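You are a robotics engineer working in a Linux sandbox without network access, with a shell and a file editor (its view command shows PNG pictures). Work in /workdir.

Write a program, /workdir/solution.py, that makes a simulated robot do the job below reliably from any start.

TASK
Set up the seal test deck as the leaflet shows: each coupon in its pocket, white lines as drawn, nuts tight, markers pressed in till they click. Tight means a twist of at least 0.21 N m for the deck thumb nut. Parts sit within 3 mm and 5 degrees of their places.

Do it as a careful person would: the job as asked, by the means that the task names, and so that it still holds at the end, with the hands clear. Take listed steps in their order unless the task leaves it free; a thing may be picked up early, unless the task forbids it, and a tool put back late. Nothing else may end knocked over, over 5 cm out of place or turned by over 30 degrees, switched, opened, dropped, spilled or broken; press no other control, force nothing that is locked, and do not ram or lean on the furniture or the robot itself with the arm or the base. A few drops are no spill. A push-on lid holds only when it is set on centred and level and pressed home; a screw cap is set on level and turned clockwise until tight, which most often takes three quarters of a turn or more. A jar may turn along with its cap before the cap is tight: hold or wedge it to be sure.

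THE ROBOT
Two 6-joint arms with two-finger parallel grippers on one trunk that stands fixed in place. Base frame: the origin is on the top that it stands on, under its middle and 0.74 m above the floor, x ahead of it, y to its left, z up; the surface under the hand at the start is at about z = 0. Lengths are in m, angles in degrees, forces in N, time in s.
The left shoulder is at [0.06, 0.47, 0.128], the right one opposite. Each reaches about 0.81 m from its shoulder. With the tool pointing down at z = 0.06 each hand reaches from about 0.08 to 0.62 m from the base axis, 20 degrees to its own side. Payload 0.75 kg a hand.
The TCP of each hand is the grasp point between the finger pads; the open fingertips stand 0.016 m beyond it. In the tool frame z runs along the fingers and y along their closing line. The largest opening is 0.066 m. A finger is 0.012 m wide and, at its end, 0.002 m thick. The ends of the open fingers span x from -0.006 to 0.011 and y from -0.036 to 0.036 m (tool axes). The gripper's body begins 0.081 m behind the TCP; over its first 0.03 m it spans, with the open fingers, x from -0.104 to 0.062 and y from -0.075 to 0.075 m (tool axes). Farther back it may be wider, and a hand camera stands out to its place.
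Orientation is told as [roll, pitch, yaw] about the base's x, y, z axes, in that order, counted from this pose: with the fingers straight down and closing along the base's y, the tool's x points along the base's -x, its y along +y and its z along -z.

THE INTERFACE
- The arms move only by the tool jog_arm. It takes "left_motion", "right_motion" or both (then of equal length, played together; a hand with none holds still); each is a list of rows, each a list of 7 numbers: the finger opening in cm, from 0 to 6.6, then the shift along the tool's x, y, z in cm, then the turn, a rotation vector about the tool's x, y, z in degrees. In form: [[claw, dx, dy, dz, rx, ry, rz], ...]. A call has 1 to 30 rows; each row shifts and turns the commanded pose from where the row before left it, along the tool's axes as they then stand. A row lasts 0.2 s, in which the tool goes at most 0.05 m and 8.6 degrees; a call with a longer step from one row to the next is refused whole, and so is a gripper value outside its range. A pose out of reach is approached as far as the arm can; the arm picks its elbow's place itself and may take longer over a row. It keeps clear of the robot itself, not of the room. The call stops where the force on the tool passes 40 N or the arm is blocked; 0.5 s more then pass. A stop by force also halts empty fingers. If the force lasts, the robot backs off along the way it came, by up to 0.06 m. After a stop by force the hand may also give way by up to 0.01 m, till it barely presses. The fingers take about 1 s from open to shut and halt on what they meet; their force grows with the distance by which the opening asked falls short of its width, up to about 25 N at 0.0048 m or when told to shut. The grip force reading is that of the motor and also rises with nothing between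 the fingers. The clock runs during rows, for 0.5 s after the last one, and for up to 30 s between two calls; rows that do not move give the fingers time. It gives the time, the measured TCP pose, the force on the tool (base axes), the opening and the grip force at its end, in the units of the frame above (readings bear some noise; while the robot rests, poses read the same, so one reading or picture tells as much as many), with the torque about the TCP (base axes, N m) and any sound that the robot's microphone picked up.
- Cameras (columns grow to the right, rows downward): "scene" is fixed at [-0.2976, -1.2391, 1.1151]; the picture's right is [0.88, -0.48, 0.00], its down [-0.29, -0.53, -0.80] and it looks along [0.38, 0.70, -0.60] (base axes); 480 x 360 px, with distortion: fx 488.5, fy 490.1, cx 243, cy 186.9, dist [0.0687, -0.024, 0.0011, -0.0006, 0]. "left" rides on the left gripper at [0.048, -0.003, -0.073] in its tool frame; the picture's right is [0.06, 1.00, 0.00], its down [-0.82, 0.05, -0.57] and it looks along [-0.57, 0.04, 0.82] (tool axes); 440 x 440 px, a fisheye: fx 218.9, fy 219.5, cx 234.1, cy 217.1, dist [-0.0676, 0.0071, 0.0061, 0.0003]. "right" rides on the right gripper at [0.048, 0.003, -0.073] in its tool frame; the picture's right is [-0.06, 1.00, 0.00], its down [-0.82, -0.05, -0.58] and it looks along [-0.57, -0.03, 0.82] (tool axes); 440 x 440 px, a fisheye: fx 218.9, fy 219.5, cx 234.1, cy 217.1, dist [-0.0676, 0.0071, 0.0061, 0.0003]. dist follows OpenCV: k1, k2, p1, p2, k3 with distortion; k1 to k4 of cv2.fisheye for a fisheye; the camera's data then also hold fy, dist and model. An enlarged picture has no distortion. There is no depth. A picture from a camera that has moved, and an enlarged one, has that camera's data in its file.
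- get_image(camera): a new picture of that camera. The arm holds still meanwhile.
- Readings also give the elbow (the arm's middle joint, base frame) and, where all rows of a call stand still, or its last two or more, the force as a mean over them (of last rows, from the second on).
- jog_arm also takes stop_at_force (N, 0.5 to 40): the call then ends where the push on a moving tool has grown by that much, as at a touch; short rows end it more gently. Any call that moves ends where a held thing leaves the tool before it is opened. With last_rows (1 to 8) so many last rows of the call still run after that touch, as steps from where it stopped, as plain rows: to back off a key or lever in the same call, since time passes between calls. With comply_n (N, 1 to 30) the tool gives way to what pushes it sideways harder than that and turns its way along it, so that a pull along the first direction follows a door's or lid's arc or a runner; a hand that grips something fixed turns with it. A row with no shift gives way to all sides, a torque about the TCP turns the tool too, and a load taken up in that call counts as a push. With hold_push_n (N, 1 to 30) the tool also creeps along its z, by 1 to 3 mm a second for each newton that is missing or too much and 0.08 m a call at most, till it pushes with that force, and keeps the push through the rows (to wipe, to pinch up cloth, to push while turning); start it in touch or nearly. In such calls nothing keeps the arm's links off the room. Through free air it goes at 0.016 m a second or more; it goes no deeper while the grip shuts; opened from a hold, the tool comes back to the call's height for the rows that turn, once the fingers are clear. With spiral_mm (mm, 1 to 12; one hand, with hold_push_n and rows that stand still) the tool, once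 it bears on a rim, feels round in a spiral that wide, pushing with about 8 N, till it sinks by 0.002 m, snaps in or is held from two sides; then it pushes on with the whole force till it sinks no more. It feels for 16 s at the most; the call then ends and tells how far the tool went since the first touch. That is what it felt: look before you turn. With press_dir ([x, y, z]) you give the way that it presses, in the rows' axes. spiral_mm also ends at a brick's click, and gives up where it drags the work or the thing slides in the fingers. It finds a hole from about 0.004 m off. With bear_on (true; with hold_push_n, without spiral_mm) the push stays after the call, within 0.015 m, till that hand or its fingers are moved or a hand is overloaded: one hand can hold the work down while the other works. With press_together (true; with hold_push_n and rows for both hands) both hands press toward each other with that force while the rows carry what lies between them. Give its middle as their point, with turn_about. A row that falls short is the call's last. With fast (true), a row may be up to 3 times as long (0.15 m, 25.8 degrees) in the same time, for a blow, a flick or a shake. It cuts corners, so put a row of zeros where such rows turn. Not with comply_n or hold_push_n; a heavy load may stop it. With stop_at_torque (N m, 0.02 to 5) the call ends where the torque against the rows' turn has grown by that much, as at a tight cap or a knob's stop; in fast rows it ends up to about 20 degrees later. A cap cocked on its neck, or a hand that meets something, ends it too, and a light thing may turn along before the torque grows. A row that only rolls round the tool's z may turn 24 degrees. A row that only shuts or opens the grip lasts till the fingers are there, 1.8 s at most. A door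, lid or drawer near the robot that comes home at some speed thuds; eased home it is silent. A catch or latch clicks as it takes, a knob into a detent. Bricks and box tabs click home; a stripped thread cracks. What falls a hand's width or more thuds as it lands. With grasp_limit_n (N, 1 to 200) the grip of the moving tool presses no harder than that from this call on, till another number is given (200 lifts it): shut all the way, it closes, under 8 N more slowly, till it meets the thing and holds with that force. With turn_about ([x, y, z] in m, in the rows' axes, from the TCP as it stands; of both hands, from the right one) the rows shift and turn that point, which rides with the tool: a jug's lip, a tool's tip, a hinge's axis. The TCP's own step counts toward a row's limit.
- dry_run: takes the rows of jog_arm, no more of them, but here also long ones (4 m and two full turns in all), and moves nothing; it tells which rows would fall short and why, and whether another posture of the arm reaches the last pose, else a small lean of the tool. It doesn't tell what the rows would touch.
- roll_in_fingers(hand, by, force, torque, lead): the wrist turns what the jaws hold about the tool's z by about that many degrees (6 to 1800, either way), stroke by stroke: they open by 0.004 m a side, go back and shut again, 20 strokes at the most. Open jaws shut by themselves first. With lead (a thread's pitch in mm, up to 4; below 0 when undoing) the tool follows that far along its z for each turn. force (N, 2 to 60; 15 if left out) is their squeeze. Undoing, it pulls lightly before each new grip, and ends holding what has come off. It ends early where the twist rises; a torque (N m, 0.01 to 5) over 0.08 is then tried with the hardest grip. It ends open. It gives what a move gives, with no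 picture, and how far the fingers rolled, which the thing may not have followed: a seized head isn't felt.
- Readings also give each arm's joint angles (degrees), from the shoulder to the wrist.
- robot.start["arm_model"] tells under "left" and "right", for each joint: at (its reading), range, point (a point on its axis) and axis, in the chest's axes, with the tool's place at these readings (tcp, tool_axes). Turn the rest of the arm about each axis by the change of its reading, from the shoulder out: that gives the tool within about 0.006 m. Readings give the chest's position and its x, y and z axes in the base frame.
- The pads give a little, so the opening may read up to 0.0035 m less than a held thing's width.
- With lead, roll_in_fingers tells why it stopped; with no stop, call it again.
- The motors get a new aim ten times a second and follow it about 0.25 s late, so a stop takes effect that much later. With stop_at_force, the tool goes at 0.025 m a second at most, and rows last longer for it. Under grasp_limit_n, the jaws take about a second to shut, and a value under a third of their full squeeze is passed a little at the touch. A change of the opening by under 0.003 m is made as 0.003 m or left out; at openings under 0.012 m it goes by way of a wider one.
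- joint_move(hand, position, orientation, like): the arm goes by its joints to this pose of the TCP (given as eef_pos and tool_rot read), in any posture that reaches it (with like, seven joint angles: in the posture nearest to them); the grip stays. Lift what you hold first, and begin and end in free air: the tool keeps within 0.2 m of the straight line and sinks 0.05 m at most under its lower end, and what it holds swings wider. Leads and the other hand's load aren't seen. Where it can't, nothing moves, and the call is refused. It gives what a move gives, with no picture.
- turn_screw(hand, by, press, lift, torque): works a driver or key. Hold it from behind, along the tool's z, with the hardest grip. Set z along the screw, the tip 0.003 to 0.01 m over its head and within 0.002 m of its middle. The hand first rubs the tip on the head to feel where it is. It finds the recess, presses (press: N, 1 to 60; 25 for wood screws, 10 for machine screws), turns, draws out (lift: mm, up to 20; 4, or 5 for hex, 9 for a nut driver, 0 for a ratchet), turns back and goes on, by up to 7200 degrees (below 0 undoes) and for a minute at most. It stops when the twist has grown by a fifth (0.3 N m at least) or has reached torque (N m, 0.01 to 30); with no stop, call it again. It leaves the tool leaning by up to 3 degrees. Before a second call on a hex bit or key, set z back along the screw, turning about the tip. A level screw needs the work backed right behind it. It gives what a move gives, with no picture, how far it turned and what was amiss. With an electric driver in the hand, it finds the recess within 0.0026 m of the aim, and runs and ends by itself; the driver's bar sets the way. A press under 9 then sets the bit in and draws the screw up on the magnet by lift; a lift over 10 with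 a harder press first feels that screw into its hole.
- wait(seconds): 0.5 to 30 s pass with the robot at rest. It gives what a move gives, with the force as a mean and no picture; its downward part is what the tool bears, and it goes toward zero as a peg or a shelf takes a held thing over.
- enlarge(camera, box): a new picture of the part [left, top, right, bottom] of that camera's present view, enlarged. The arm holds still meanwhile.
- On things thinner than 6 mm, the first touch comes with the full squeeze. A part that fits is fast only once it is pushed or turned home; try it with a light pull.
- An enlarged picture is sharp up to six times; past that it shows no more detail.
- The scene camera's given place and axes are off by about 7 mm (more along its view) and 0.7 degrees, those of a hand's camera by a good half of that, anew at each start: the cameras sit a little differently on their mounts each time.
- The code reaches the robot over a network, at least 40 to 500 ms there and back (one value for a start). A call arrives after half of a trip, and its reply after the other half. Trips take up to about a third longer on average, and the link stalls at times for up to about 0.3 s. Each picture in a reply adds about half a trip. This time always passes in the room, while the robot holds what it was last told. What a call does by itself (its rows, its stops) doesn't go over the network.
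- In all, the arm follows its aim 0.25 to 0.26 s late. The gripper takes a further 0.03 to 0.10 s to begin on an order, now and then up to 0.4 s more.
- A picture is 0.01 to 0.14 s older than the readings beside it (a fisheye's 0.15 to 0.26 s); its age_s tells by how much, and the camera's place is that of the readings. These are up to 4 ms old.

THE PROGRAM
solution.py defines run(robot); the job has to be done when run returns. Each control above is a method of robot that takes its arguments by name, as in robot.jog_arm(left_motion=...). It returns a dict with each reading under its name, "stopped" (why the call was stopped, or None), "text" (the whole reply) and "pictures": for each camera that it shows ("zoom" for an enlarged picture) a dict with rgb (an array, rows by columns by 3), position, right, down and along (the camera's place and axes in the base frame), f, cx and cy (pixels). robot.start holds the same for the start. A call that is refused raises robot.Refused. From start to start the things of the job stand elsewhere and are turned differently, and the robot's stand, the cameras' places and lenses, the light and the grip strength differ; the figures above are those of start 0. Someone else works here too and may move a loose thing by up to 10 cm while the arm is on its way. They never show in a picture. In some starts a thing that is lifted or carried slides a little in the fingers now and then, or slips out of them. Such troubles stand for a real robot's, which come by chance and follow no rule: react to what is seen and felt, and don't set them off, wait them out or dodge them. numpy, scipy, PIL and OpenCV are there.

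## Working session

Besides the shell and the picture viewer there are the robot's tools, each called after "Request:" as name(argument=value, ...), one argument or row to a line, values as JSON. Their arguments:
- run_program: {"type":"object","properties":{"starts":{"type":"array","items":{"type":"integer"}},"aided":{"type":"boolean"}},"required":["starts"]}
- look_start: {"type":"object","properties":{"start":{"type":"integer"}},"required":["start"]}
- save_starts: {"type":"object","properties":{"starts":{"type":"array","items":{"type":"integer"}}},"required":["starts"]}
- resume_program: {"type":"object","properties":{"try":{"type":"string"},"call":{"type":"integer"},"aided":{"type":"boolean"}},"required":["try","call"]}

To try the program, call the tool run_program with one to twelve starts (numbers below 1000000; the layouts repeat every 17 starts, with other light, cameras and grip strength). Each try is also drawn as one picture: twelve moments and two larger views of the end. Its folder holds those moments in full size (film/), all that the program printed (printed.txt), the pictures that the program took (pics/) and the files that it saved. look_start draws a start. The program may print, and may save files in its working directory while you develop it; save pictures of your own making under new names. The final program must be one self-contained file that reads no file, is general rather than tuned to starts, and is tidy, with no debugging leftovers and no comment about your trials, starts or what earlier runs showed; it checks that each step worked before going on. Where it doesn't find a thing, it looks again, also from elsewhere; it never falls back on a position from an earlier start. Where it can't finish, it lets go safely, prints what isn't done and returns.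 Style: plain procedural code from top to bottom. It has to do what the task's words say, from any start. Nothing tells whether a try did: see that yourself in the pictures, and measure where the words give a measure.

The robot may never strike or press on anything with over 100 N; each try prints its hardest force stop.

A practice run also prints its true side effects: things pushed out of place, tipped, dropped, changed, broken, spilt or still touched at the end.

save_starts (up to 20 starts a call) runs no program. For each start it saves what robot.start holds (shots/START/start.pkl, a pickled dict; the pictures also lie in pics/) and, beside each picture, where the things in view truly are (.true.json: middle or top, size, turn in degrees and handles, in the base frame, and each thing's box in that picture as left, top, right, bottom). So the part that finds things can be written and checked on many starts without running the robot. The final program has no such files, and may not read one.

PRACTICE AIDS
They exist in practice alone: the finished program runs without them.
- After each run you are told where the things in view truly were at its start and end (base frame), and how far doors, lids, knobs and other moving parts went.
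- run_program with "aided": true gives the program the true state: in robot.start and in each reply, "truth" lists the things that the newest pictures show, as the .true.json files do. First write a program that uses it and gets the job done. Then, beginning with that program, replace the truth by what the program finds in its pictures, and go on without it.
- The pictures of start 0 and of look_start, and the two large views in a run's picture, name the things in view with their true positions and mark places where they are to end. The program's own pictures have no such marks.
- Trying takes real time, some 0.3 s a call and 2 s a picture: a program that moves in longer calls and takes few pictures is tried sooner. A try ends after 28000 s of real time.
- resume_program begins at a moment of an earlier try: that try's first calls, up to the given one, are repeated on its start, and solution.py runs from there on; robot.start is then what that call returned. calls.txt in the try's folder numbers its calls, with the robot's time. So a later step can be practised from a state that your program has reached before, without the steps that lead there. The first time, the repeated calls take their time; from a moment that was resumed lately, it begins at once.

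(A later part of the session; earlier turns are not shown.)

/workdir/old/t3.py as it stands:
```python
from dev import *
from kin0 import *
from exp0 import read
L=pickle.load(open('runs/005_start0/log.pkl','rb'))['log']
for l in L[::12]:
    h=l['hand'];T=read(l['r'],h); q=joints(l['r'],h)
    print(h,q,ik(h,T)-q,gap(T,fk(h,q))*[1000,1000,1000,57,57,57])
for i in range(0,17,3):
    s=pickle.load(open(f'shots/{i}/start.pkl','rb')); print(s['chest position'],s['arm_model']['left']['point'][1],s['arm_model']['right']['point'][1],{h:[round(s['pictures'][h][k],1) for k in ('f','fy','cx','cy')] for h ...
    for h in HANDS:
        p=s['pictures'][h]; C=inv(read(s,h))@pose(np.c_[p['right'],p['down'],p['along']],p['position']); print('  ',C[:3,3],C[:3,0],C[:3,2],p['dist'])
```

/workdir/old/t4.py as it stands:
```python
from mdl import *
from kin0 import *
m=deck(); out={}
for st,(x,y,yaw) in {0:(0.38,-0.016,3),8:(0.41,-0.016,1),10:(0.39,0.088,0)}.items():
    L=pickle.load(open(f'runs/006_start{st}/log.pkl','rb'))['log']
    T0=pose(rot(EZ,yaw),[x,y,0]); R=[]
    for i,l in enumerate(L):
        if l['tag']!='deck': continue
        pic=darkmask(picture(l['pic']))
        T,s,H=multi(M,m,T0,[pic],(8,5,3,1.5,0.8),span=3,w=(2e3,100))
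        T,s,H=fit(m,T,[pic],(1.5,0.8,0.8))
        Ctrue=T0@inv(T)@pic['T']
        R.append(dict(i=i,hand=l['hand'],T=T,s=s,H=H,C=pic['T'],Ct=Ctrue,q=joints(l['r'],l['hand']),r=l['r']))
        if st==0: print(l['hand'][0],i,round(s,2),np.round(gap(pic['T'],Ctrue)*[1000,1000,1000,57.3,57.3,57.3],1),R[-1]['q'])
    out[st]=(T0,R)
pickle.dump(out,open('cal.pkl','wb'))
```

```bash
cd /workdir && cat src/i_survey.py src/j_move.py src/k_main.py && cat sv.py
```

```text
from h_plan import *
# ---------------------------------------------------------------- keeping track of the parts

TABLE_VIEWS = [((0.27, 0.22, 0.22), -20, -10), ((0.21, 0.22, 0.22), -120, 0), ((0.32, 0.38, 0.22), -160, 10),
               ((0.40, 0.32, 0.22), -90, -10), ((0.45, 0.27, 0.22), 20, 10), ((0.38, 0.40, 0.22), 90, 5),
               ((0.49, 0.42, 0.21), -25, 0), ((0.30, 0.40, 0.22), 0, -15)]
SURE, LIKELY = 0.62, 0.45


def middle(part):
    return apply(part["T"], part["model"]["middle"])


def known(world, without=None):
    return [(part["model"], part["T"]) for part in world["parts"] if part["T"] is not None and part is not without]


def find_missing(world, pics, least=LIKELY):
    """Looks in the pictures for the parts whose place isn't known, the coloured ones first."""
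    view = mosaic(pics, 0.02)
    for part in sorted(world["parts"], key=lambda part: (part["model"]["colour"] not in COLOURS) + (part["model"]["kind"] != "coupon")):
        if part["T"] is None and not part["in_hand"]:
            found = search(world, part["model"], pics, view, known(world))
            if found and found[0][1] > least:
                part["T"], part["score"] = found[0]
                part["pics"] = showing(part["model"], middle(part), pics, tall_things(world), 4)
                seen(part["name"], part["T"], [], part["score"])  #DEV
            log("find", part["name"], [(np.round(T[:3, 3] / MM).tolist(), round(angle(T[:3, 2], EZ)), round(s, 2)) for T, s in found[:2]])  #DEV


def survey(world, arms, pics, shift=(0, 0, 0)):
    """Looks the table over with both hands, for the furniture and for missing parts."""
    for arm in arms.values():
        pics = pics + list(tour(arm, [(np.add(place, shift), yaw, lean) for place, yaw, lean in TABLE_VIEWS], obstacles(world)))
        travel(arm, parking(arm), obstacles(world))
    if world["furniture"] is None:
        world["furniture"] = find_furniture(pics, world["deck"])
    find_missing(world, pics)


def nearest_variant(model, T, like):
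    """Of the poses in which a part looks as at T, the one turned most like another."""
    if not model["turns"]:
        return pose(swing(like[:3, 2], T[:3, 2]) @ like[:3, :3], T[:3, 3])
    return max(variants(model, T), key=lambda P: P[:3, 0] @ like[:3, 0])


def close_ups(arm, model, T, wide):
    """The wide picture and an enlarged one, cut down to a part at pose T."""
    zoom = enlarge(arm, wide, apply(T, model["hull"] if model["kind"] != "bar" else model["solids"][1]))
    return showing(model, apply(T, model["middle"]), [pic for pic in (zoom, wide) if pic is not None], (), 2)


def inspect(world, arm, part):
    """Looks at a part from where the hand stands and notes its pose; its place is forgotten if it isn't seen."""
    model, before, wide = part["model"], part["T"], look(arm)
    cover = [item for item in known(world, part) if np.linalg.norm(item[1][:3, 3] - before[:3, 3]) < 0.17]
    crops = showing(model, middle(part), [wide], (), 1)
    T, score = best_fit(world, model, [before], crops, (8, 5, 3, 1.5, 1), belief(6, 6), cover) if crops else (None, 0)
    if score < 0.75:
        found = search(world, model, [wide], mosaic([wide], 0.02), known(world, part))
        T, score = max(found + [(T, score + 0.08)], key=lambda item: item[1])
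    crops = close_ups(arm, model, T, wide) if score > 0.3 else []
    if crops:
        if np.linalg.norm(apply(T, model["middle"]) - middle(part)) > 0.008:
            part["pics"] = []
        part["pics"] = crops[-1:] + part["pics"][:4]
        starts, prior = [T], belief(6, 6)
        if model["kind"] == "coupon":
            starts = [T @ pose(rot(EZ, turn)) for turn in range(0, 360 // model["turns"], 90)]
        elif len(part["pics"]) > 1:
            tilted = [nudged(T, np.r_[0, 0, 0, 0.15 * axis]) for axis in (0 * EZ, EX, -EX, EY, -EY)]
            starts, prior = [best_fit(world, model, tilted, part["pics"], (4, 2, 1), belief(6, 10), cover)[0]], belief(4, 0.1)
        T, score = best_fit(world, model, starts, crops, (6, 4, 2, 1.5), prior, cover)
        seen(part["name"], T, crops, score)  #DEV
    log("inspect", part["name"], round(score, 2), None if T is None else (np.round(gap(before, nearest_variant(model, T, before))[:3] / MM, 1), "turned %.1f tilt %.1f" % (turn_between(model, T, before), angle(T[:3, 2], EZ))))  #DEV
    part["T"], part["score"] = (nearest_variant(model, T, before), score) if score > LIKELY else (None, 0)
    return wide
from i_survey import *
# ---------------------------------------------------------------- picking up and setting down

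def use(world, arms, arm):
    """Clears the way for one hand by parking the other."""
    for other in arms.values():
        if other is not arm and np.linalg.norm(tool(other)[:3, 3] - parking(other)[:3, 3]) > 0.03:
            travel(other, parking(other), obstacles(world))


def over(arm, T, height):
    """The pose so high over T, or as near to that as the arm reaches."""
    return fk(arm, raised(arm, T, T[2, 3] + height))


def let_go(world, arm):
    """Opens the fingers a little and lifts the hand clear."""
    held, arm["held"] = arm["held"], None
    held["part"].update(in_hand=False, T=tool(arm) @ held["in_tool"])
    set_fingers(arm, held["width"] + 0.009)
    glide(arm, over(arm, tool(arm), 0.055))
    set_fingers(arm, OPEN)


def pick_up(world, move, part):
    """Looks at the part from over it and grips it. Tells whether the hand holds it."""
    arm, grasp, model = move["arm"], move["grasp"], part["model"]
    part["T"] = move["T"]
    if not travel(arm, over(arm, part["T"] @ grasp["in_part"], 0.06), obstacles(world)):
        part["doubts"][move["index"]] += 4
        return False
    inspect(world, arm, part)
    if part["T"] is None or np.linalg.norm(part["T"][:3, 3] - move["T"][:3, 3]) > 0.012 or turn_between(model, part["T"], move["T"]) > 12:
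        return False
    T = part["T"] @ grasp["in_part"]
    arm["opening"] = grasp["width"] + GAP_TO_GRASP
    glide(arm, over(arm, T, 0.025))
    settle(arm, over(arm, T, 0.025), 1.5)
    reached = glide(arm, T, 0.01) and settle(arm, T, 1.2)
    log("at grasp", np.round(gap(T, tool(arm))[:3] / MM, 1), arm["force"])  #DEV
    arm["held"] = dict(part=part, model=model, width=grasp["width"], in_tool=inv(tool(arm)) @ part["T"])
    if reached:
        set_fingers(arm, 0)
    log("shut", arm["width"])  #DEV
    if not reached or not holding(arm):
        part["doubts"][move["index"]] += 1
        let_go(world, arm)
        return False
    arm["held"]["in_tool"][1, 3] -= apply(arm["held"]["in_tool"], grasp["in_part"][:3, 3])[1]
    part.update(in_hand=True, T=None)
    glide(arm, over(arm, tool(arm), 0.025), 0.012)
    return True


def measure_hold(arm, wide):
    """Measures how the held part sits in the hand. Gives the pictures, or None if it doesn't show there."""
    held = arm["held"]
    model, T = held["model"], tool(arm) @ held["in_tool"]
    crops = showing(model, apply(T, model["middle"]), [wide], (), 1) or [wide]
    prior = np.kron(np.eye(2), tool(arm)[:3, :3]) @ belief((3, 1, 3), (2, 6, 2)) @ np.kron(np.eye(2), tool(arm)[:3, :3].T)
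    T = fit(model, T, [wide], (8, 5, 3, 1.5), prior)[0]
    zoom = enlarge(arm, wide, apply(T, model["hull"]), 0.012)
    pics = [pic for pic in (zoom, wide) if pic is not None]
    T, score, _ = fit(model, T, pics, (4, 2, 1.5), prior)
    seen("held " + held["part"]["name"], T, pics, score)  #DEV
    change = gap(held["in_tool"], inv(tool(arm)) @ T)  #DEV
    log("hold", round(score, 2), np.round(change[:3] / MM, 1), np.round(np.degrees(change[3:]), 1), "w", arm["width"])  #DEV
    if score > 0.35:
        held["in_tool"] = inv(tool(arm)) @ T
        return pics


def measure_deck(world, arm, pics):
    """The deck's pose as this hand sees it from here, or None."""
    cover = [item for item in known(world) if np.linalg.norm(item[1][:3, 3] - world["deck"][:3, 3]) < 0.25]
    if arm["held"] is not None:
        cover.append((arm["held"]["model"], tool(arm) @ arm["held"]["in_tool"]))
    T = fit(DECK, world["deck"], pics[-1:], (8, 5, 3, 1.5), belief(4, 1), cover)[0]
    T, score, _ = fit(DECK, T, pics, (3, 1.5, 1), belief(4, 1), cover)
    seen("deck", T, pics, score)  #DEV
    change = gap(world["deck"], T)  #DEV
    log("deck", round(score, 2), np.round(change[:3] / MM, 1), np.round(np.degrees(change[3:]), 1))  #DEV
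    return T if score > 0.3 else None


def press(arm, newtons, rows, way=-EZ, **options):
    """Creeps along a way of the base frame till the tool pushes with so many newtons."""
    arm["slack"] = np.zeros(6)
    return jog(arm, still(arm, rows), hold_push_n=newtons, press_dir=[float(x) for x in tool(arm)[:3, :3].T @ way], **options)


def best_hold(world, arm, target):
    """The variant of a target pose to which the hand can best bring what it holds, and the cost."""
    held, blocks = arm["held"], np.array(obstacles(world))
    return min(((T, access(arm, T @ inv(held["in_tool"]), held["width"] + 0.008, blocks)) for T in variants(held["model"], target)),
               key=lambda item: item[1])


def line_up(world, arm, goal, height):
    """Brings the held part over its pose on the deck, going by pictures of both. Gives that pose, or None."""
    held = arm["held"]
    T, cost = best_hold(world, arm, world["deck"] @ goal)
    log("line up", held["part"]["name"], round(cost, 1))  #DEV
    goal = inv(world["deck"]) @ T
    travel(arm, shifted(T, EZ * (height + 0.008)) @ inv(held["in_tool"]), obstacles(world))
    for _ in range(4):
        pics = measure_hold(arm, look(arm)) if holding(arm) else None
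        deck = None if pics is None else measure_deck(world, arm, pics)
        if deck is None:
            return None
        T = nearest_variant(held["model"], deck @ goal, tool(arm) @ held["in_tool"])
        aim = T @ pose(p=EZ * height) @ inv(held["in_tool"])
        miss = gap(tool(arm), aim)
        log("  miss", np.round(miss[:3] / MM, 1), np.round(np.degrees(miss[3:]), 1))  #DEV
        if np.linalg.norm(miss[:3]) < 0.002 and np.linalg.norm(miss[3:]) < 0.02:
            break
        settle(arm, aim, 1.0)
    return T


def seat_coupon(world, arm, goal):
    T = line_up(world, arm, goal, 0.0115)
    if T is None:
        return
    def where():  #DEV
        d = gap(T, tool(arm) @ arm["held"]["in_tool"])  #DEV
        log("  at", np.round(d[:3] / MM, 1), np.round(np.degrees(d[3:]), 1), arm["force"])  #DEV
    where()  #DEV
    press(arm, 5, 6)
    where()  #DEV
    if (tool(arm) @ arm["held"]["in_tool"])[2, 3] > T[2, 3] + 0.003:
        press(arm, 8, 10, spiral_mm=3)
        where()  #DEV
    let_go(world, arm)


def is_seated(world, arm, part, goal):
    wide = inspect(world, arm, part)
    deck = measure_deck(world, arm, [wide])
    if part["T"] is None or deck is None:
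        return False
    T = inv(deck) @ part["T"]
    log("seated?", part["name"], np.round((T[:3, 3] - goal[:3, 3]) / MM, 1), round(turn_between(part["model"], T, goal), 1))  #DEV
    return np.linalg.norm(T[:3, 3] - goal[:3, 3]) < 0.0027 and turn_between(part["model"], T, goal) < 4


def set_down(world, arm, target):
    held = arm["held"]
    T = best_hold(world, arm, target)[0]
    travel(arm, shifted(T, EZ * 0.015) @ inv(held["in_tool"]), obstacles(world))
    if holding(arm):
        measure_hold(arm, look(arm))
        settle(arm, shifted(T, EZ * 0.006) @ inv(held["in_tool"]), 2)
        press(arm, 2, 5)
        log("set down", np.round(gap(T, tool(arm) @ held["in_tool"])[:3] / MM, 1), arm["force"])  #DEV
    let_go(world, arm)
from j_move import *
def run(robot):
    robot = Spy(robot)  #DEV
    arms = {hand: new_arm(robot, hand) for hand in HANDS}
    parts = [dict(name=name, model=MODELS[name], T=None, score=0, in_hand=False, done=False,
                  doubts=np.zeros(2 * len(GRASPS[MODELS[name]["kind"]]))) for name, _ in STEPS]
    world = dict(deck=None, furniture=None, parts=parts)
    for arm in arms.values():
        travel(arm, parking(arm), obstacles(world))
    world["deck"], pics = calibrate(arms, obstacles(world))
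    survey(world, arms, pics)
    for name, goal in STEPS[:8]:
        part = [p for p in parts if p["name"] == name][0]
        for attempt in range(4):
            keep("state", world=dict(world, parts=[{k: v for k, v in p.items() if k != "model"} for p in parts]), arms={h: {k: v for k, v in a.items() if k != "robot"} for h, a in arms.items()}, step=name)  #DEV
            if part["T"] is None:
                survey(world, arms, [])
            move = None if part["T"] is None else plan(world, arms, part, world["deck"] @ goal)
            if move is None:
                log("no plan", name)
                break
            arm = move["arm"]
            log("=== ", name, arm["hand"], "final" if move["final"] else "relay", round(move["cost"], 1), "lean", round(angle((move["T"] @ move["grasp"]["in_part"])[:3, 2], -EZ)))
            use(world, arms, arm)
            if not pick_up(world, move, part):
                continue
            if move["final"]:
                seat_coupon(world, arm, goal)
                if arm["held"] is not None:
                    let_go(world, arm)
                if is_seated(world, arm, part, goal):
                    part["done"] = True
                    break
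            else:
                set_down(world, arm, move["target"])
    log("wall", time.time() - DEV["t0"])
"""sv.py RUN first last [size] [regex]: pictures first..last with what was seen in them"""
from data import *
import re
run=glob.glob('runs/'+sys.argv[1]+'*')[0] if '_' not in sys.argv[1] else 'runs/'+sys.argv[1]
ids=[]
for a in sys.argv[2].split(','):
    a=[int(x) for x in a.split('-')]; ids+=list(range(a[0],a[-1]+1))
size=int(sys.argv[3]) if len(sys.argv)>3 else 330
R=records(run); P={r['id']:r for r in R if r['kind']=='pic'}; ims=[]; lab=[]
for i in ids:
    if i not in P: continue
    pic=load(run,P[i]); S=[r for r in R if r['kind']=='seen' and i in r['ids']] if 'raw' not in sys.argv else []
    items=[(DECK if r['name']=='deck' else MODELS[r['name'].split()[-1]],r['T']) for r in S if r['T'] is not None]
    ims.append(overlay(pic,items,size/max(pic['free'].shape),cover=[x for x in items if x[0] is not DECK and 0])); lab.append('%d '%i+' '.join('%s %.2f'%(r['name'][:9],r['score']) for r in S))
mont(ims,max(1,min(len(ims),1500//size)),'v/a.png',1,lab)
```

View /workdir/start0/pics/000_scene.png

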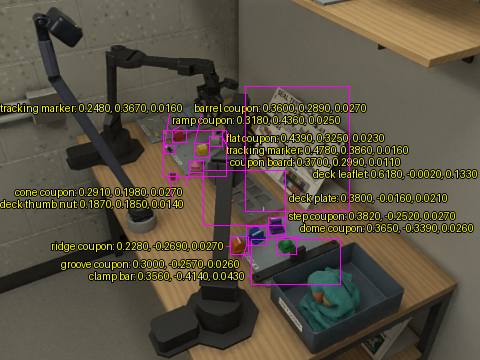

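```bash
cd /workdir && ls runs runs/011_start34 && cat t3.py && cat dev.py data.py && grep -v settle runs/011_start34/log.txt | sed -n 20,70p | cut -c1-220
```

```text
runs:
002_start1
003_start0
004_start0
005_start0
006_start0
006_start10
006_start8
007_start17
007_start25
008_start25
009_start18
009_start19
009_start20
009_start21
009_start22
009_start23
009_start24
009_start26
009_start27
009_start28
009_start29
009_start30
010_start31
010_start32
010_start33
011_start34
011_start35

runs/011_start34:
calls.txt
film
film.png
log.txt
pics
printed.txt
rec.pkl
solution.py
from data import *
from h_plan import *
D=pickle.load(open('data.pkl','rb')); FO=pickle.load(open('found.pkl','rb')); REF=pickle.load(open('ref.pkl','rb'))
def world_of(run):
    world,out=FO[run]; world=dict(world); parts=[]
    src=[(r[0],r[1]) for r in REF[run]]
    if len(src)<13: src=[(n,T) for n,T,s in out]
    for n,T in src:
        if n=='bar': T=[o[1] for o in out if o[0]=='bar'][0]
        parts.append(dict(name=n,model=MODELS[n],T=T,done=False,doubts=0))
    world['parts']=parts
    for a in D[run]['arms'].values(): a['q']=ik(a,parking(a))
    return world,D[run]['arms']
def one(run):
    world,arms=world_of(run); o=[]; t0=time.time()
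    for n,g in STEPS:
        goal=world['deck']@g
        part=min([p for p in world['parts'] if p['name']==n and not p['done']],key=lambda p:np.linalg.norm(p['T'][:3,3]-goal[:3,3])); w=n[:4]+':'
        for k in range(4):
            m=plan(world,arms,part,goal)
            if m is None: w+='NONE'; break
            P=m['T']@m['grasp']['in_part']
            w+='%s%d'%(m['arm']['hand'][0].upper(),angle(P[:3,2],-EZ))+('(%.1f/%.1f)'%(m['pick'],m['cost']) if m['cost']>4 and k==0 else '')
            part['T']=m['target']
            if m['final']: break
        part['T']=goal; part['done']=True; o.append(w)
    print(run[-2:],' '.join(o),'%.0fs'%(time.time()-t0),flush=True)
if __name__=='__main__':
    from multiprocessing import Pool
    runs=[r for r in RUNS if len(sys.argv)<2 or r[-2:] in sys.argv[1:]]
    with Pool(2) as p: p.map(one,runs,1)
import sys,pickle,time,json,glob,os
sys.path.insert(0,'/workdir/src')
import numpy as np, cv2
from mont import mont
np.set_printoptions(precision=4,suppress=True,linewidth=220)
import z_dev, c_vision as CV, d_arm
z_dev.tool=d_arm.tool; z_dev.DEV['quiet']=True
def records(run):
    out=[]
    with open(run+'/rec.pkl','rb') as f:
        while True:
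            try: out.append(pickle.load(f))
            except Exception: return out
_files={}
def load(run,r,mask=True):
    """picture of a 'pic' record"""
    if run not in _files: _files[run]=sorted([f for f in glob.glob(run+'/pics/*.png') if not os.path.basename(f).startswith('000_')],key=lambda f:int(os.path.basename(f).split('_')[0]))
    f=_files[run][r['id']-1]; p=json.load(open(f[:-3]+'json')); p['rgb']=cv2.imread(f)[:,:,::-1].copy(); p['id']=r['id']
    if 'dist' in p: p['dist']=np.array(p['dist'])
    pic=CV.prepared(p); pic['Tread']=pic['T']; pic['T']=r['T']; pic['q']=r['q']; pic['hand']=r['hand']; pic['tool']=r['tool']; pic['width']=r['width']
    if mask: CV.mask_hand(pic,r['tool'],r['width'])
    return pic
def overlay(pic,items=(),scale=1,flip=True,cover=()):
    im=cv2.resize(pic['rgb'][:,:,::-1].copy(),None,fx=scale,fy=scale,interpolation=cv2.INTER_CUBIC)
    g=255/max(np.percentile(im,99),60); im=np.clip(im*min(g,2.5),0,255).astype(np.uint8)
    for k,(m,T) in enumerate(items):
        E=CV.visible_edges(m,T,pic,cover)
        if len(E)==0: continue
        for u in CV.project(pic,CV.apply(T,E[:,:3])):
            u=(u+0.5)*scale-0.5
            cv2.circle(im,(int(round(u[0]*16)),int(round(u[1]*16))),12,[(255,255,0),(0,255,0),(255,0,255),(0,255,255)][k%4],-1,cv2.LINE_AA,4)
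    return cv2.rotate(im,cv2.ROTATE_180) if flip else im
from dev import *
import f_calib as F
from f_calib import *
RUNS=sorted(glob.glob('runs/007*')+glob.glob('runs/009*')+glob.glob('runs/010*'),key=lambda r:int(r.split('start')[1]))
def short(n): return {'deck thumb nut':'nut','tracking marker':'marker','clamp bar':'bar'}.get(n,n.split()[0])
def fresh_arms(run,Rr):
    class R: start=[r for r in Rr if r['kind']=='start'][0]['start']
    R.start['pictures']={h:{k:np.array(v) for k,v in json.load(open(f'{run}/pics/000_{h}.json')).items()} for h in HANDS}
    return {h:new_arm(R,h) for h in HANDS}
def repose(pic,arms):
    a=arms[pic['hand']]; pic['tool']=fk(a,pic['q']+a['offsets']); pic['T']=pic['tool']@a['mount']
    pic['free'][:]=pic['k'] is None
    if pic['k'] is not None: cv2.circle(pic['free'],tuple(int(x) for x in pic['c']),218,1,-1)
    mask_hand(pic,pic['tool'],pic['width']); return pic
if __name__=='__main__':
  OUT={}
  for run in RUNS:
    Rr=records(run); P=[r for r in Rr if r['kind']=='pic']; arms=fresh_arms(run,Rr)
    pics=[load(run,r) for r in P[:18]]
    for p in pics: repose(p,arms)
    wide=iter([p for p in pics if p['k'] is not None]); zz=iter([p for p in pics if p['k'] is None])
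    F.look=lambda arm: next(wide); F.enlarge=lambda *a: next(zz); F.travel=lambda *a: True
    S={}; orig=solve_errors
    def spy(arms,sights,mounts): S.update(sights=list(sights),mounts=dict(mounts)); return orig(arms,sights,mounts)
    F.solve_errors=spy
    deck=calibrate(arms,[])
    things=[]
    for r in Rr:
        if r['kind']=='truth':
            for t in r['truth']:
                if not any(t['name']==u['name'] and np.linalg.norm(np.subtract(t['centre'],u['centre']))<0.012 for u in things): things.append(t)
    survey=[];close=[]
    for i,r in enumerate(Rr):
        if r['kind']=='mark':
            nx=[]
            for x in Rr[i+1:]:
                if x['kind']=='pic': nx.append(x)
                if x['kind']=='call': break
            if r['what']=='survey': survey.append(nx[0])
            if r['what']=='close': close.append((r['thing'],nx))
    OUT[run]=dict(arms={h:{k:v for k,v in a.items() if k!='robot'} for h,a in arms.items()},deck=deck,things=things,survey=survey,close=close,deckviews=[r for r in P[:18] if r['k'] is not None],**S)
    t=[t for t in things if t['name']=='deck plate'][0]
    print(run,np.round((deck[:2,3]-t['centre'][:2])*1000,1),round(heading(deck[:3,0])-90-t['yaw'],1),len(S['sights']))
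  pickle.dump(OUT,open('data.pkl','wb'))
[70 130s p34] find marker [([506.0, 399.0, 9.0], 81, np.float64(0.93)), ([249.0, 385.0, 9.0], 89, np.float64(0.8))]
[70 130s p34] find marker [([249.0, 385.0, 9.0], 89, np.float64(0.8)), ([250.0, 340.0, 10.0], 90, np.float64(0.76))]
[70 130s p34] ===  ramp left final 1.4 lean 11
[73 143s p36] inspect ramp 0.8 (array([ 0.3, -2.2,  3.4]), np.float64(89.9))
[73 143s p36] ===  ramp left final 1.5 lean 19
[76 150s p38] inspect ramp 0.81 (array([0.6, 2.2, 2.7]), np.float64(92.6))
[76 150s p38] ===  ramp left final 1.4 lean 2
[79 155s p40] inspect ramp 0.88 (array([-1.1,  0. , -0.7]), np.float64(5.0))
[82 160s p40] at grasp [ 0.3  0.6 -0.1] [0.8 0.1 0.6]
[83 161s p40] shut 0.0335
[84 163s p40] line up ramp 1.4
[87 168s p42] hold 0.65 [-0.9 -1.8  2.7] [ 7.8 -0.2  0.5] w 0.0335
[87 168s p42] deck 0.62 [-0.5 -0.3 -0.7] [ 0.3 -0.1 -0. ]
[87 168s p42]   miss [-4.6 -5.3 -1. ] [7.1 0.6 0.4]
[92 171s p44] hold 0.6 [ 2.3 -0.4 -2.1] [0.9 1.8 0.7] w 0.0335
[92 171s p44] deck 0.63 [-0.4 -0.2 -0.6] [ 0.3 -0.1  0. ]
[92 171s p44]   miss [ 1.2  0.5 -1.7] [ 0.9 -1.9  0.6]
[97 175s p46] hold 0.54 [0. 0. 0.] [-0.   0.1 -0.1] w 0.0335
[97 175s p46] deck 0.65 [-0.6 -0.3 -0.4] [ 0.3 -0.   0. ]
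[97 175s p46]   miss [-0.3  0.8  0.1] [-0.1  0.1 -0.1]
[97 175s p46]   at [ 0.3 -0.9 11.4] [ 0.1 -0.1  0.1] [ 0.3 -0.4 -0.9]
[98 177s p46]   at [ 1.  -1.   8.8] [-0.1 -0.5 -0.1] [0.1 1.5 4.8]
[99 194s p46]    > jog_arm ['the left tool went since the first touch: [-0.0028, 0.0012, -0.0051]']
[99 194s p46]   at [-1.8 -0.7  3.7] [-2.1 -0.1 -0.9] [-8.  -1.1  5.1]
[104 199s p48] inspect ramp 1.01 (array([ 1.6,  0.8, -4.1]), np.float64(2.0))
[104 199s p48] deck 0.63 [-0.4 -0.4 -1. ] [ 0.2  0.  -0. ]
[104 199s p48] seated? ramp [-0.3  0.2  0.3] 0.8
[104 199s p48] ===  dome right final 2.3 lean 8
[108 207s p50] inspect dome 1.01 (array([-0.1,  0.6, -0.8]), np.float64(2.7))
[111 212s p50] at grasp [0.  0.5 1. ] [ 0.3 -0.3  1.5]
[112 213s p50] shut 0.033
[113 215s p50] line up dome 1.8
[116 219s p52] hold 0.69 [ 0.  -0.  -1.2] [ 0.  -0.6  0. ] w 0.033
[116 219s p52] deck 0.57 [0.7 0.6 0.9] [-0.1  0.6  0. ]
[116 219s p52]   miss [-4.6  1.3 -4.1] [ 1.6  0.9 -0. ]
[123 225s p54] hold 0.66 [-0.1  0.2  0.2] [-0.5  0.1 -0.2] w 0.033
[123 225s p54] deck 0.56 [0.6 0.4 1. ] [-0.1  0.5  0. ]
[123 225s p54]   miss [-0.6  0.7 -1.2] [-0.   0.4  0.2]
[123 225s p54]   at [ 1.  -0.7 12.7] [ 0.  -0.4 -0.2] [-2.2 -3.9 -1.5]
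[124 228s p54]   at [1.7 1.3 6.5] [ 0.9 -0.9 -0.2] [ 0.2 -0.9  9.3]
[125 235s p54]    > jog_arm ['the right tool went since the first touch: [-0.0018, -0.0018, -0.007]', 'stopped in row 10 (right hand): it sank and bears again, or is held from two sides; the commanded pose is now the mea
[125 235s p54]   at [ 0.  -0.  -0.3] [ 1.5 -1.  -1. ] [0.5 1.4 4.6]
[130 241s p56] inspect dome 0.98 (array([ 0.3, -0.2,  0.7]), np.float64(2.8))
[130 241s p56] deck 0.58 [0.8 0.5 0.4] [-0.   0.8  0. ]
[130 241s p56] seated? dome [ 0.1 -0.3  1.1] 1.5
[130 241s p56] ===  barrel left final 2.6 lean 19
[134 249s p58] inspect barrel 1.07 (array([ 0.1, -0.6,  1.8]), np.float64(1.0))
[144 261s p58] at grasp [-0.1  0.8 -0.5] [1.8 0.4 2. ]
[145 263s p58] shut 0.033
[146 265s p58] line up barrel 2.7
[149 269s p60] hold 0.77 [-1.3  0.3  0.4] [ 0.1 -0.  -0.3] w 0.033
```

```bash
cd /workdir && cat t4.py && cat t2.py && grep -rh "dry_run" runs/*/calls.txt | head -5 | cut -c1-400; grep -h "body" runs/011_start3*/log.txt | cut -c1-900 | head -3
```

```text
"""close looks: from survey estimate (and perturbed) to final pose"""
from data import *
import i_survey as I
from i_survey import *
from t1 import pics_of, D
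FO=pickle.load(open('found.pkl','rb')); REF=pickle.load(open('ref.pkl','rb'))
def one(run):
    d=D[run]; SP=pics_of(run); world,out=FO[run]; res=[]; rng=np.random.default_rng(0)
    for (t,recs),ref in zip(d['close'],REF[run]):
        n=ref[0]; m=MODELS[n]
        if len(recs)<2: continue
        wide=repose(load(run,recs[0],False),d['arms']); z=load(run,recs[1]); z['T']=wide['T']@inv(recs[0]['T'])@recs[1]['T']
        for p in (wide,z): p['tint']-=d['arms'][p['hand']]['grey']
        I.look=lambda arm:wide; I.enlarge=lambda *a:z
        T0=min([o[1] for o in out if o[0]==n],key=lambda T:np.linalg.norm(T[:3,3]-ref[1][:3,3]))
        if np.linalg.norm(T0[:3,3]-ref[1][:3,3])>0.05: T0=ref[1]
        Ts=[]
        for k in range(3):
            T1=T0 if k==0 else nudged(T0,np.r_[rng.normal(0,0.0025,3),rng.normal(0,0.07 if n!='bar' else 0.02,3)])
            part=dict(name=n,model=m,T=T1,pics=showing(m,apply(T0,m['middle']),SP,tall_things(world),4)); w=dict(world,parts=[part]+[dict(model=MODELS[o[0]],T=o[1]) for o in out if np.linalg.norm(o[1][:3,3]-T0[:3,3])>0.02])
            inspect(w,None,part); Ts.append((part['T'],part['score']))
        T,s=Ts[0]
        if T is None: res.append((run[-2:],n,0,99,99,99,99,None)); continue
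        tilt=angle(T[:3,2],EZ)-t['tilt']; dy=wrap(heading(T[:3,0])-t['yaw'],360/m['turns']) if m['turns'] else 0
        c=apply(T,m['middle']); sp=max(np.linalg.norm(apply(U,m['middle'])-c)*1000 if U is not None else 99 for U,_ in Ts); sa=max(turn_between(m,T,U) if U is not None else 99 for U,_ in Ts)
        res.append((run[-2:],n,s,tilt,dy,sp,sa,T))
    return res
if __name__=='__main__':
    from multiprocessing import Pool
    cv2.setNumThreads(0)
    with Pool(2) as p: res=sum(p.map(one,RUNS,1),[])
    pickle.dump(res,open('t4.pkl','wb'))
    for n in MODELS:
        a=np.array([r[2:7] for r in res if r[1]==n]); print('%7s score min %.2f med %.2f  tilt rms %.1f yaw rms %.1f spread mm %.1f deg %.1f'%(n,a[:,0].min(),np.median(a[:,0]),*np.sqrt((a[:,1:].clip(-10,10)**2).mean(0))),[(r[0],)+tuple(np.round(r[2:7],1).tolist()) for r in res if r[1]==n and (max(abs(r[3]),abs(r[4]),r[6])>4 or r[5]>2.5)][:5])
from t1 import *
from ref import CEN
REF=pickle.load(open('ref.pkl','rb'))
def one(run):
    d=D[run]; pics=pics_of(run); t0=time.time()
    world=dict(deck=d['deck'],furniture=find_furniture(pics,d['deck'])); view=mosaic(pics,0.02); known=[]; o=[]; out=[]
    t=[t for t in d['things'] if 'tote' in t['name']]
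    if t: o.append('tote %s'%np.round((world['furniture']['tote'][:2,3]-t[0]['centre'][:2])*1000))
    for n in ['ramp','dome','barrel','step','groove','ridge','cone','flat','bar','nut','marker']:
        m=MODELS[n]; c=search(world,m,pics,view,known); k=2 if n in('nut','marker') else 1; got=[]
        refs=[r[1] for r in REF[run] if r[0]==n]
        rest=[]
        for T,s in c:
            if any(np.linalg.norm(apply(T,m['middle'])-apply(G,m['middle']))<0.018 for G,_ in got): continue
            if len(got)<k: got.append((T,s))
            else: rest.append(s)
        for T,s in got:
            known.append((m,T)); out.append((n,T,s))
            e=min([(np.linalg.norm(apply(T,m['middle'])-apply(R,m['middle']))*1000,turn_between(m,T,R)) for R in refs],default=(-1,-1))
            o.append('%s %.2f'%(n[:4],s)+('' if e[0]<7 and e[1]<12 else ' !%.0fmm,%.0fd'%e))
        if len(got)<k: o.append(n+' MISSING')
        if rest and rest[0]>0.45: o.append('(%.2f)'%rest[0])
    print(run[-2:],' '.join(o),'%.0fs'%(time.time()-t0),flush=True)
    return world,out
if __name__=='__main__':
    from multiprocessing import Pool
    cv2.setNumThreads(0)
    runs=[r for r in RUNS if len(sys.argv)<2 or r[-2:] in sys.argv[1:]]
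    with Pool(2) as p: res=p.map(one,runs,1)
    if len(runs)==17: pickle.dump(dict(zip(runs,res)),open('found.pkl','wb'))
35 33.6 s dry_run
86 135.9 s dry_run
87 135.9 s dry_run
88 135.9 s dry_run
89 136.0 s dry_run
[373 690s p120]    > jog_arm ["left hand out of reach, approached as far as the arm can: row 2 (row 2: the arm would meet the robot's body; short by 0.015 m and 1.0 degrees)"]
[373 690s p120]   stop left None ["left hand out of reach, approached as far as the arm can: row 2 (row 2: the arm would meet the robot's body; short by 0.015 m and 1.0 degrees)"]
[374 691s p120]    > jog_arm ["left hand out of reach, approached as far as the arm can: row 1 (row 1: the arm would meet the robot's body; short by 0.009 m and 1.0 degrees)"]
```

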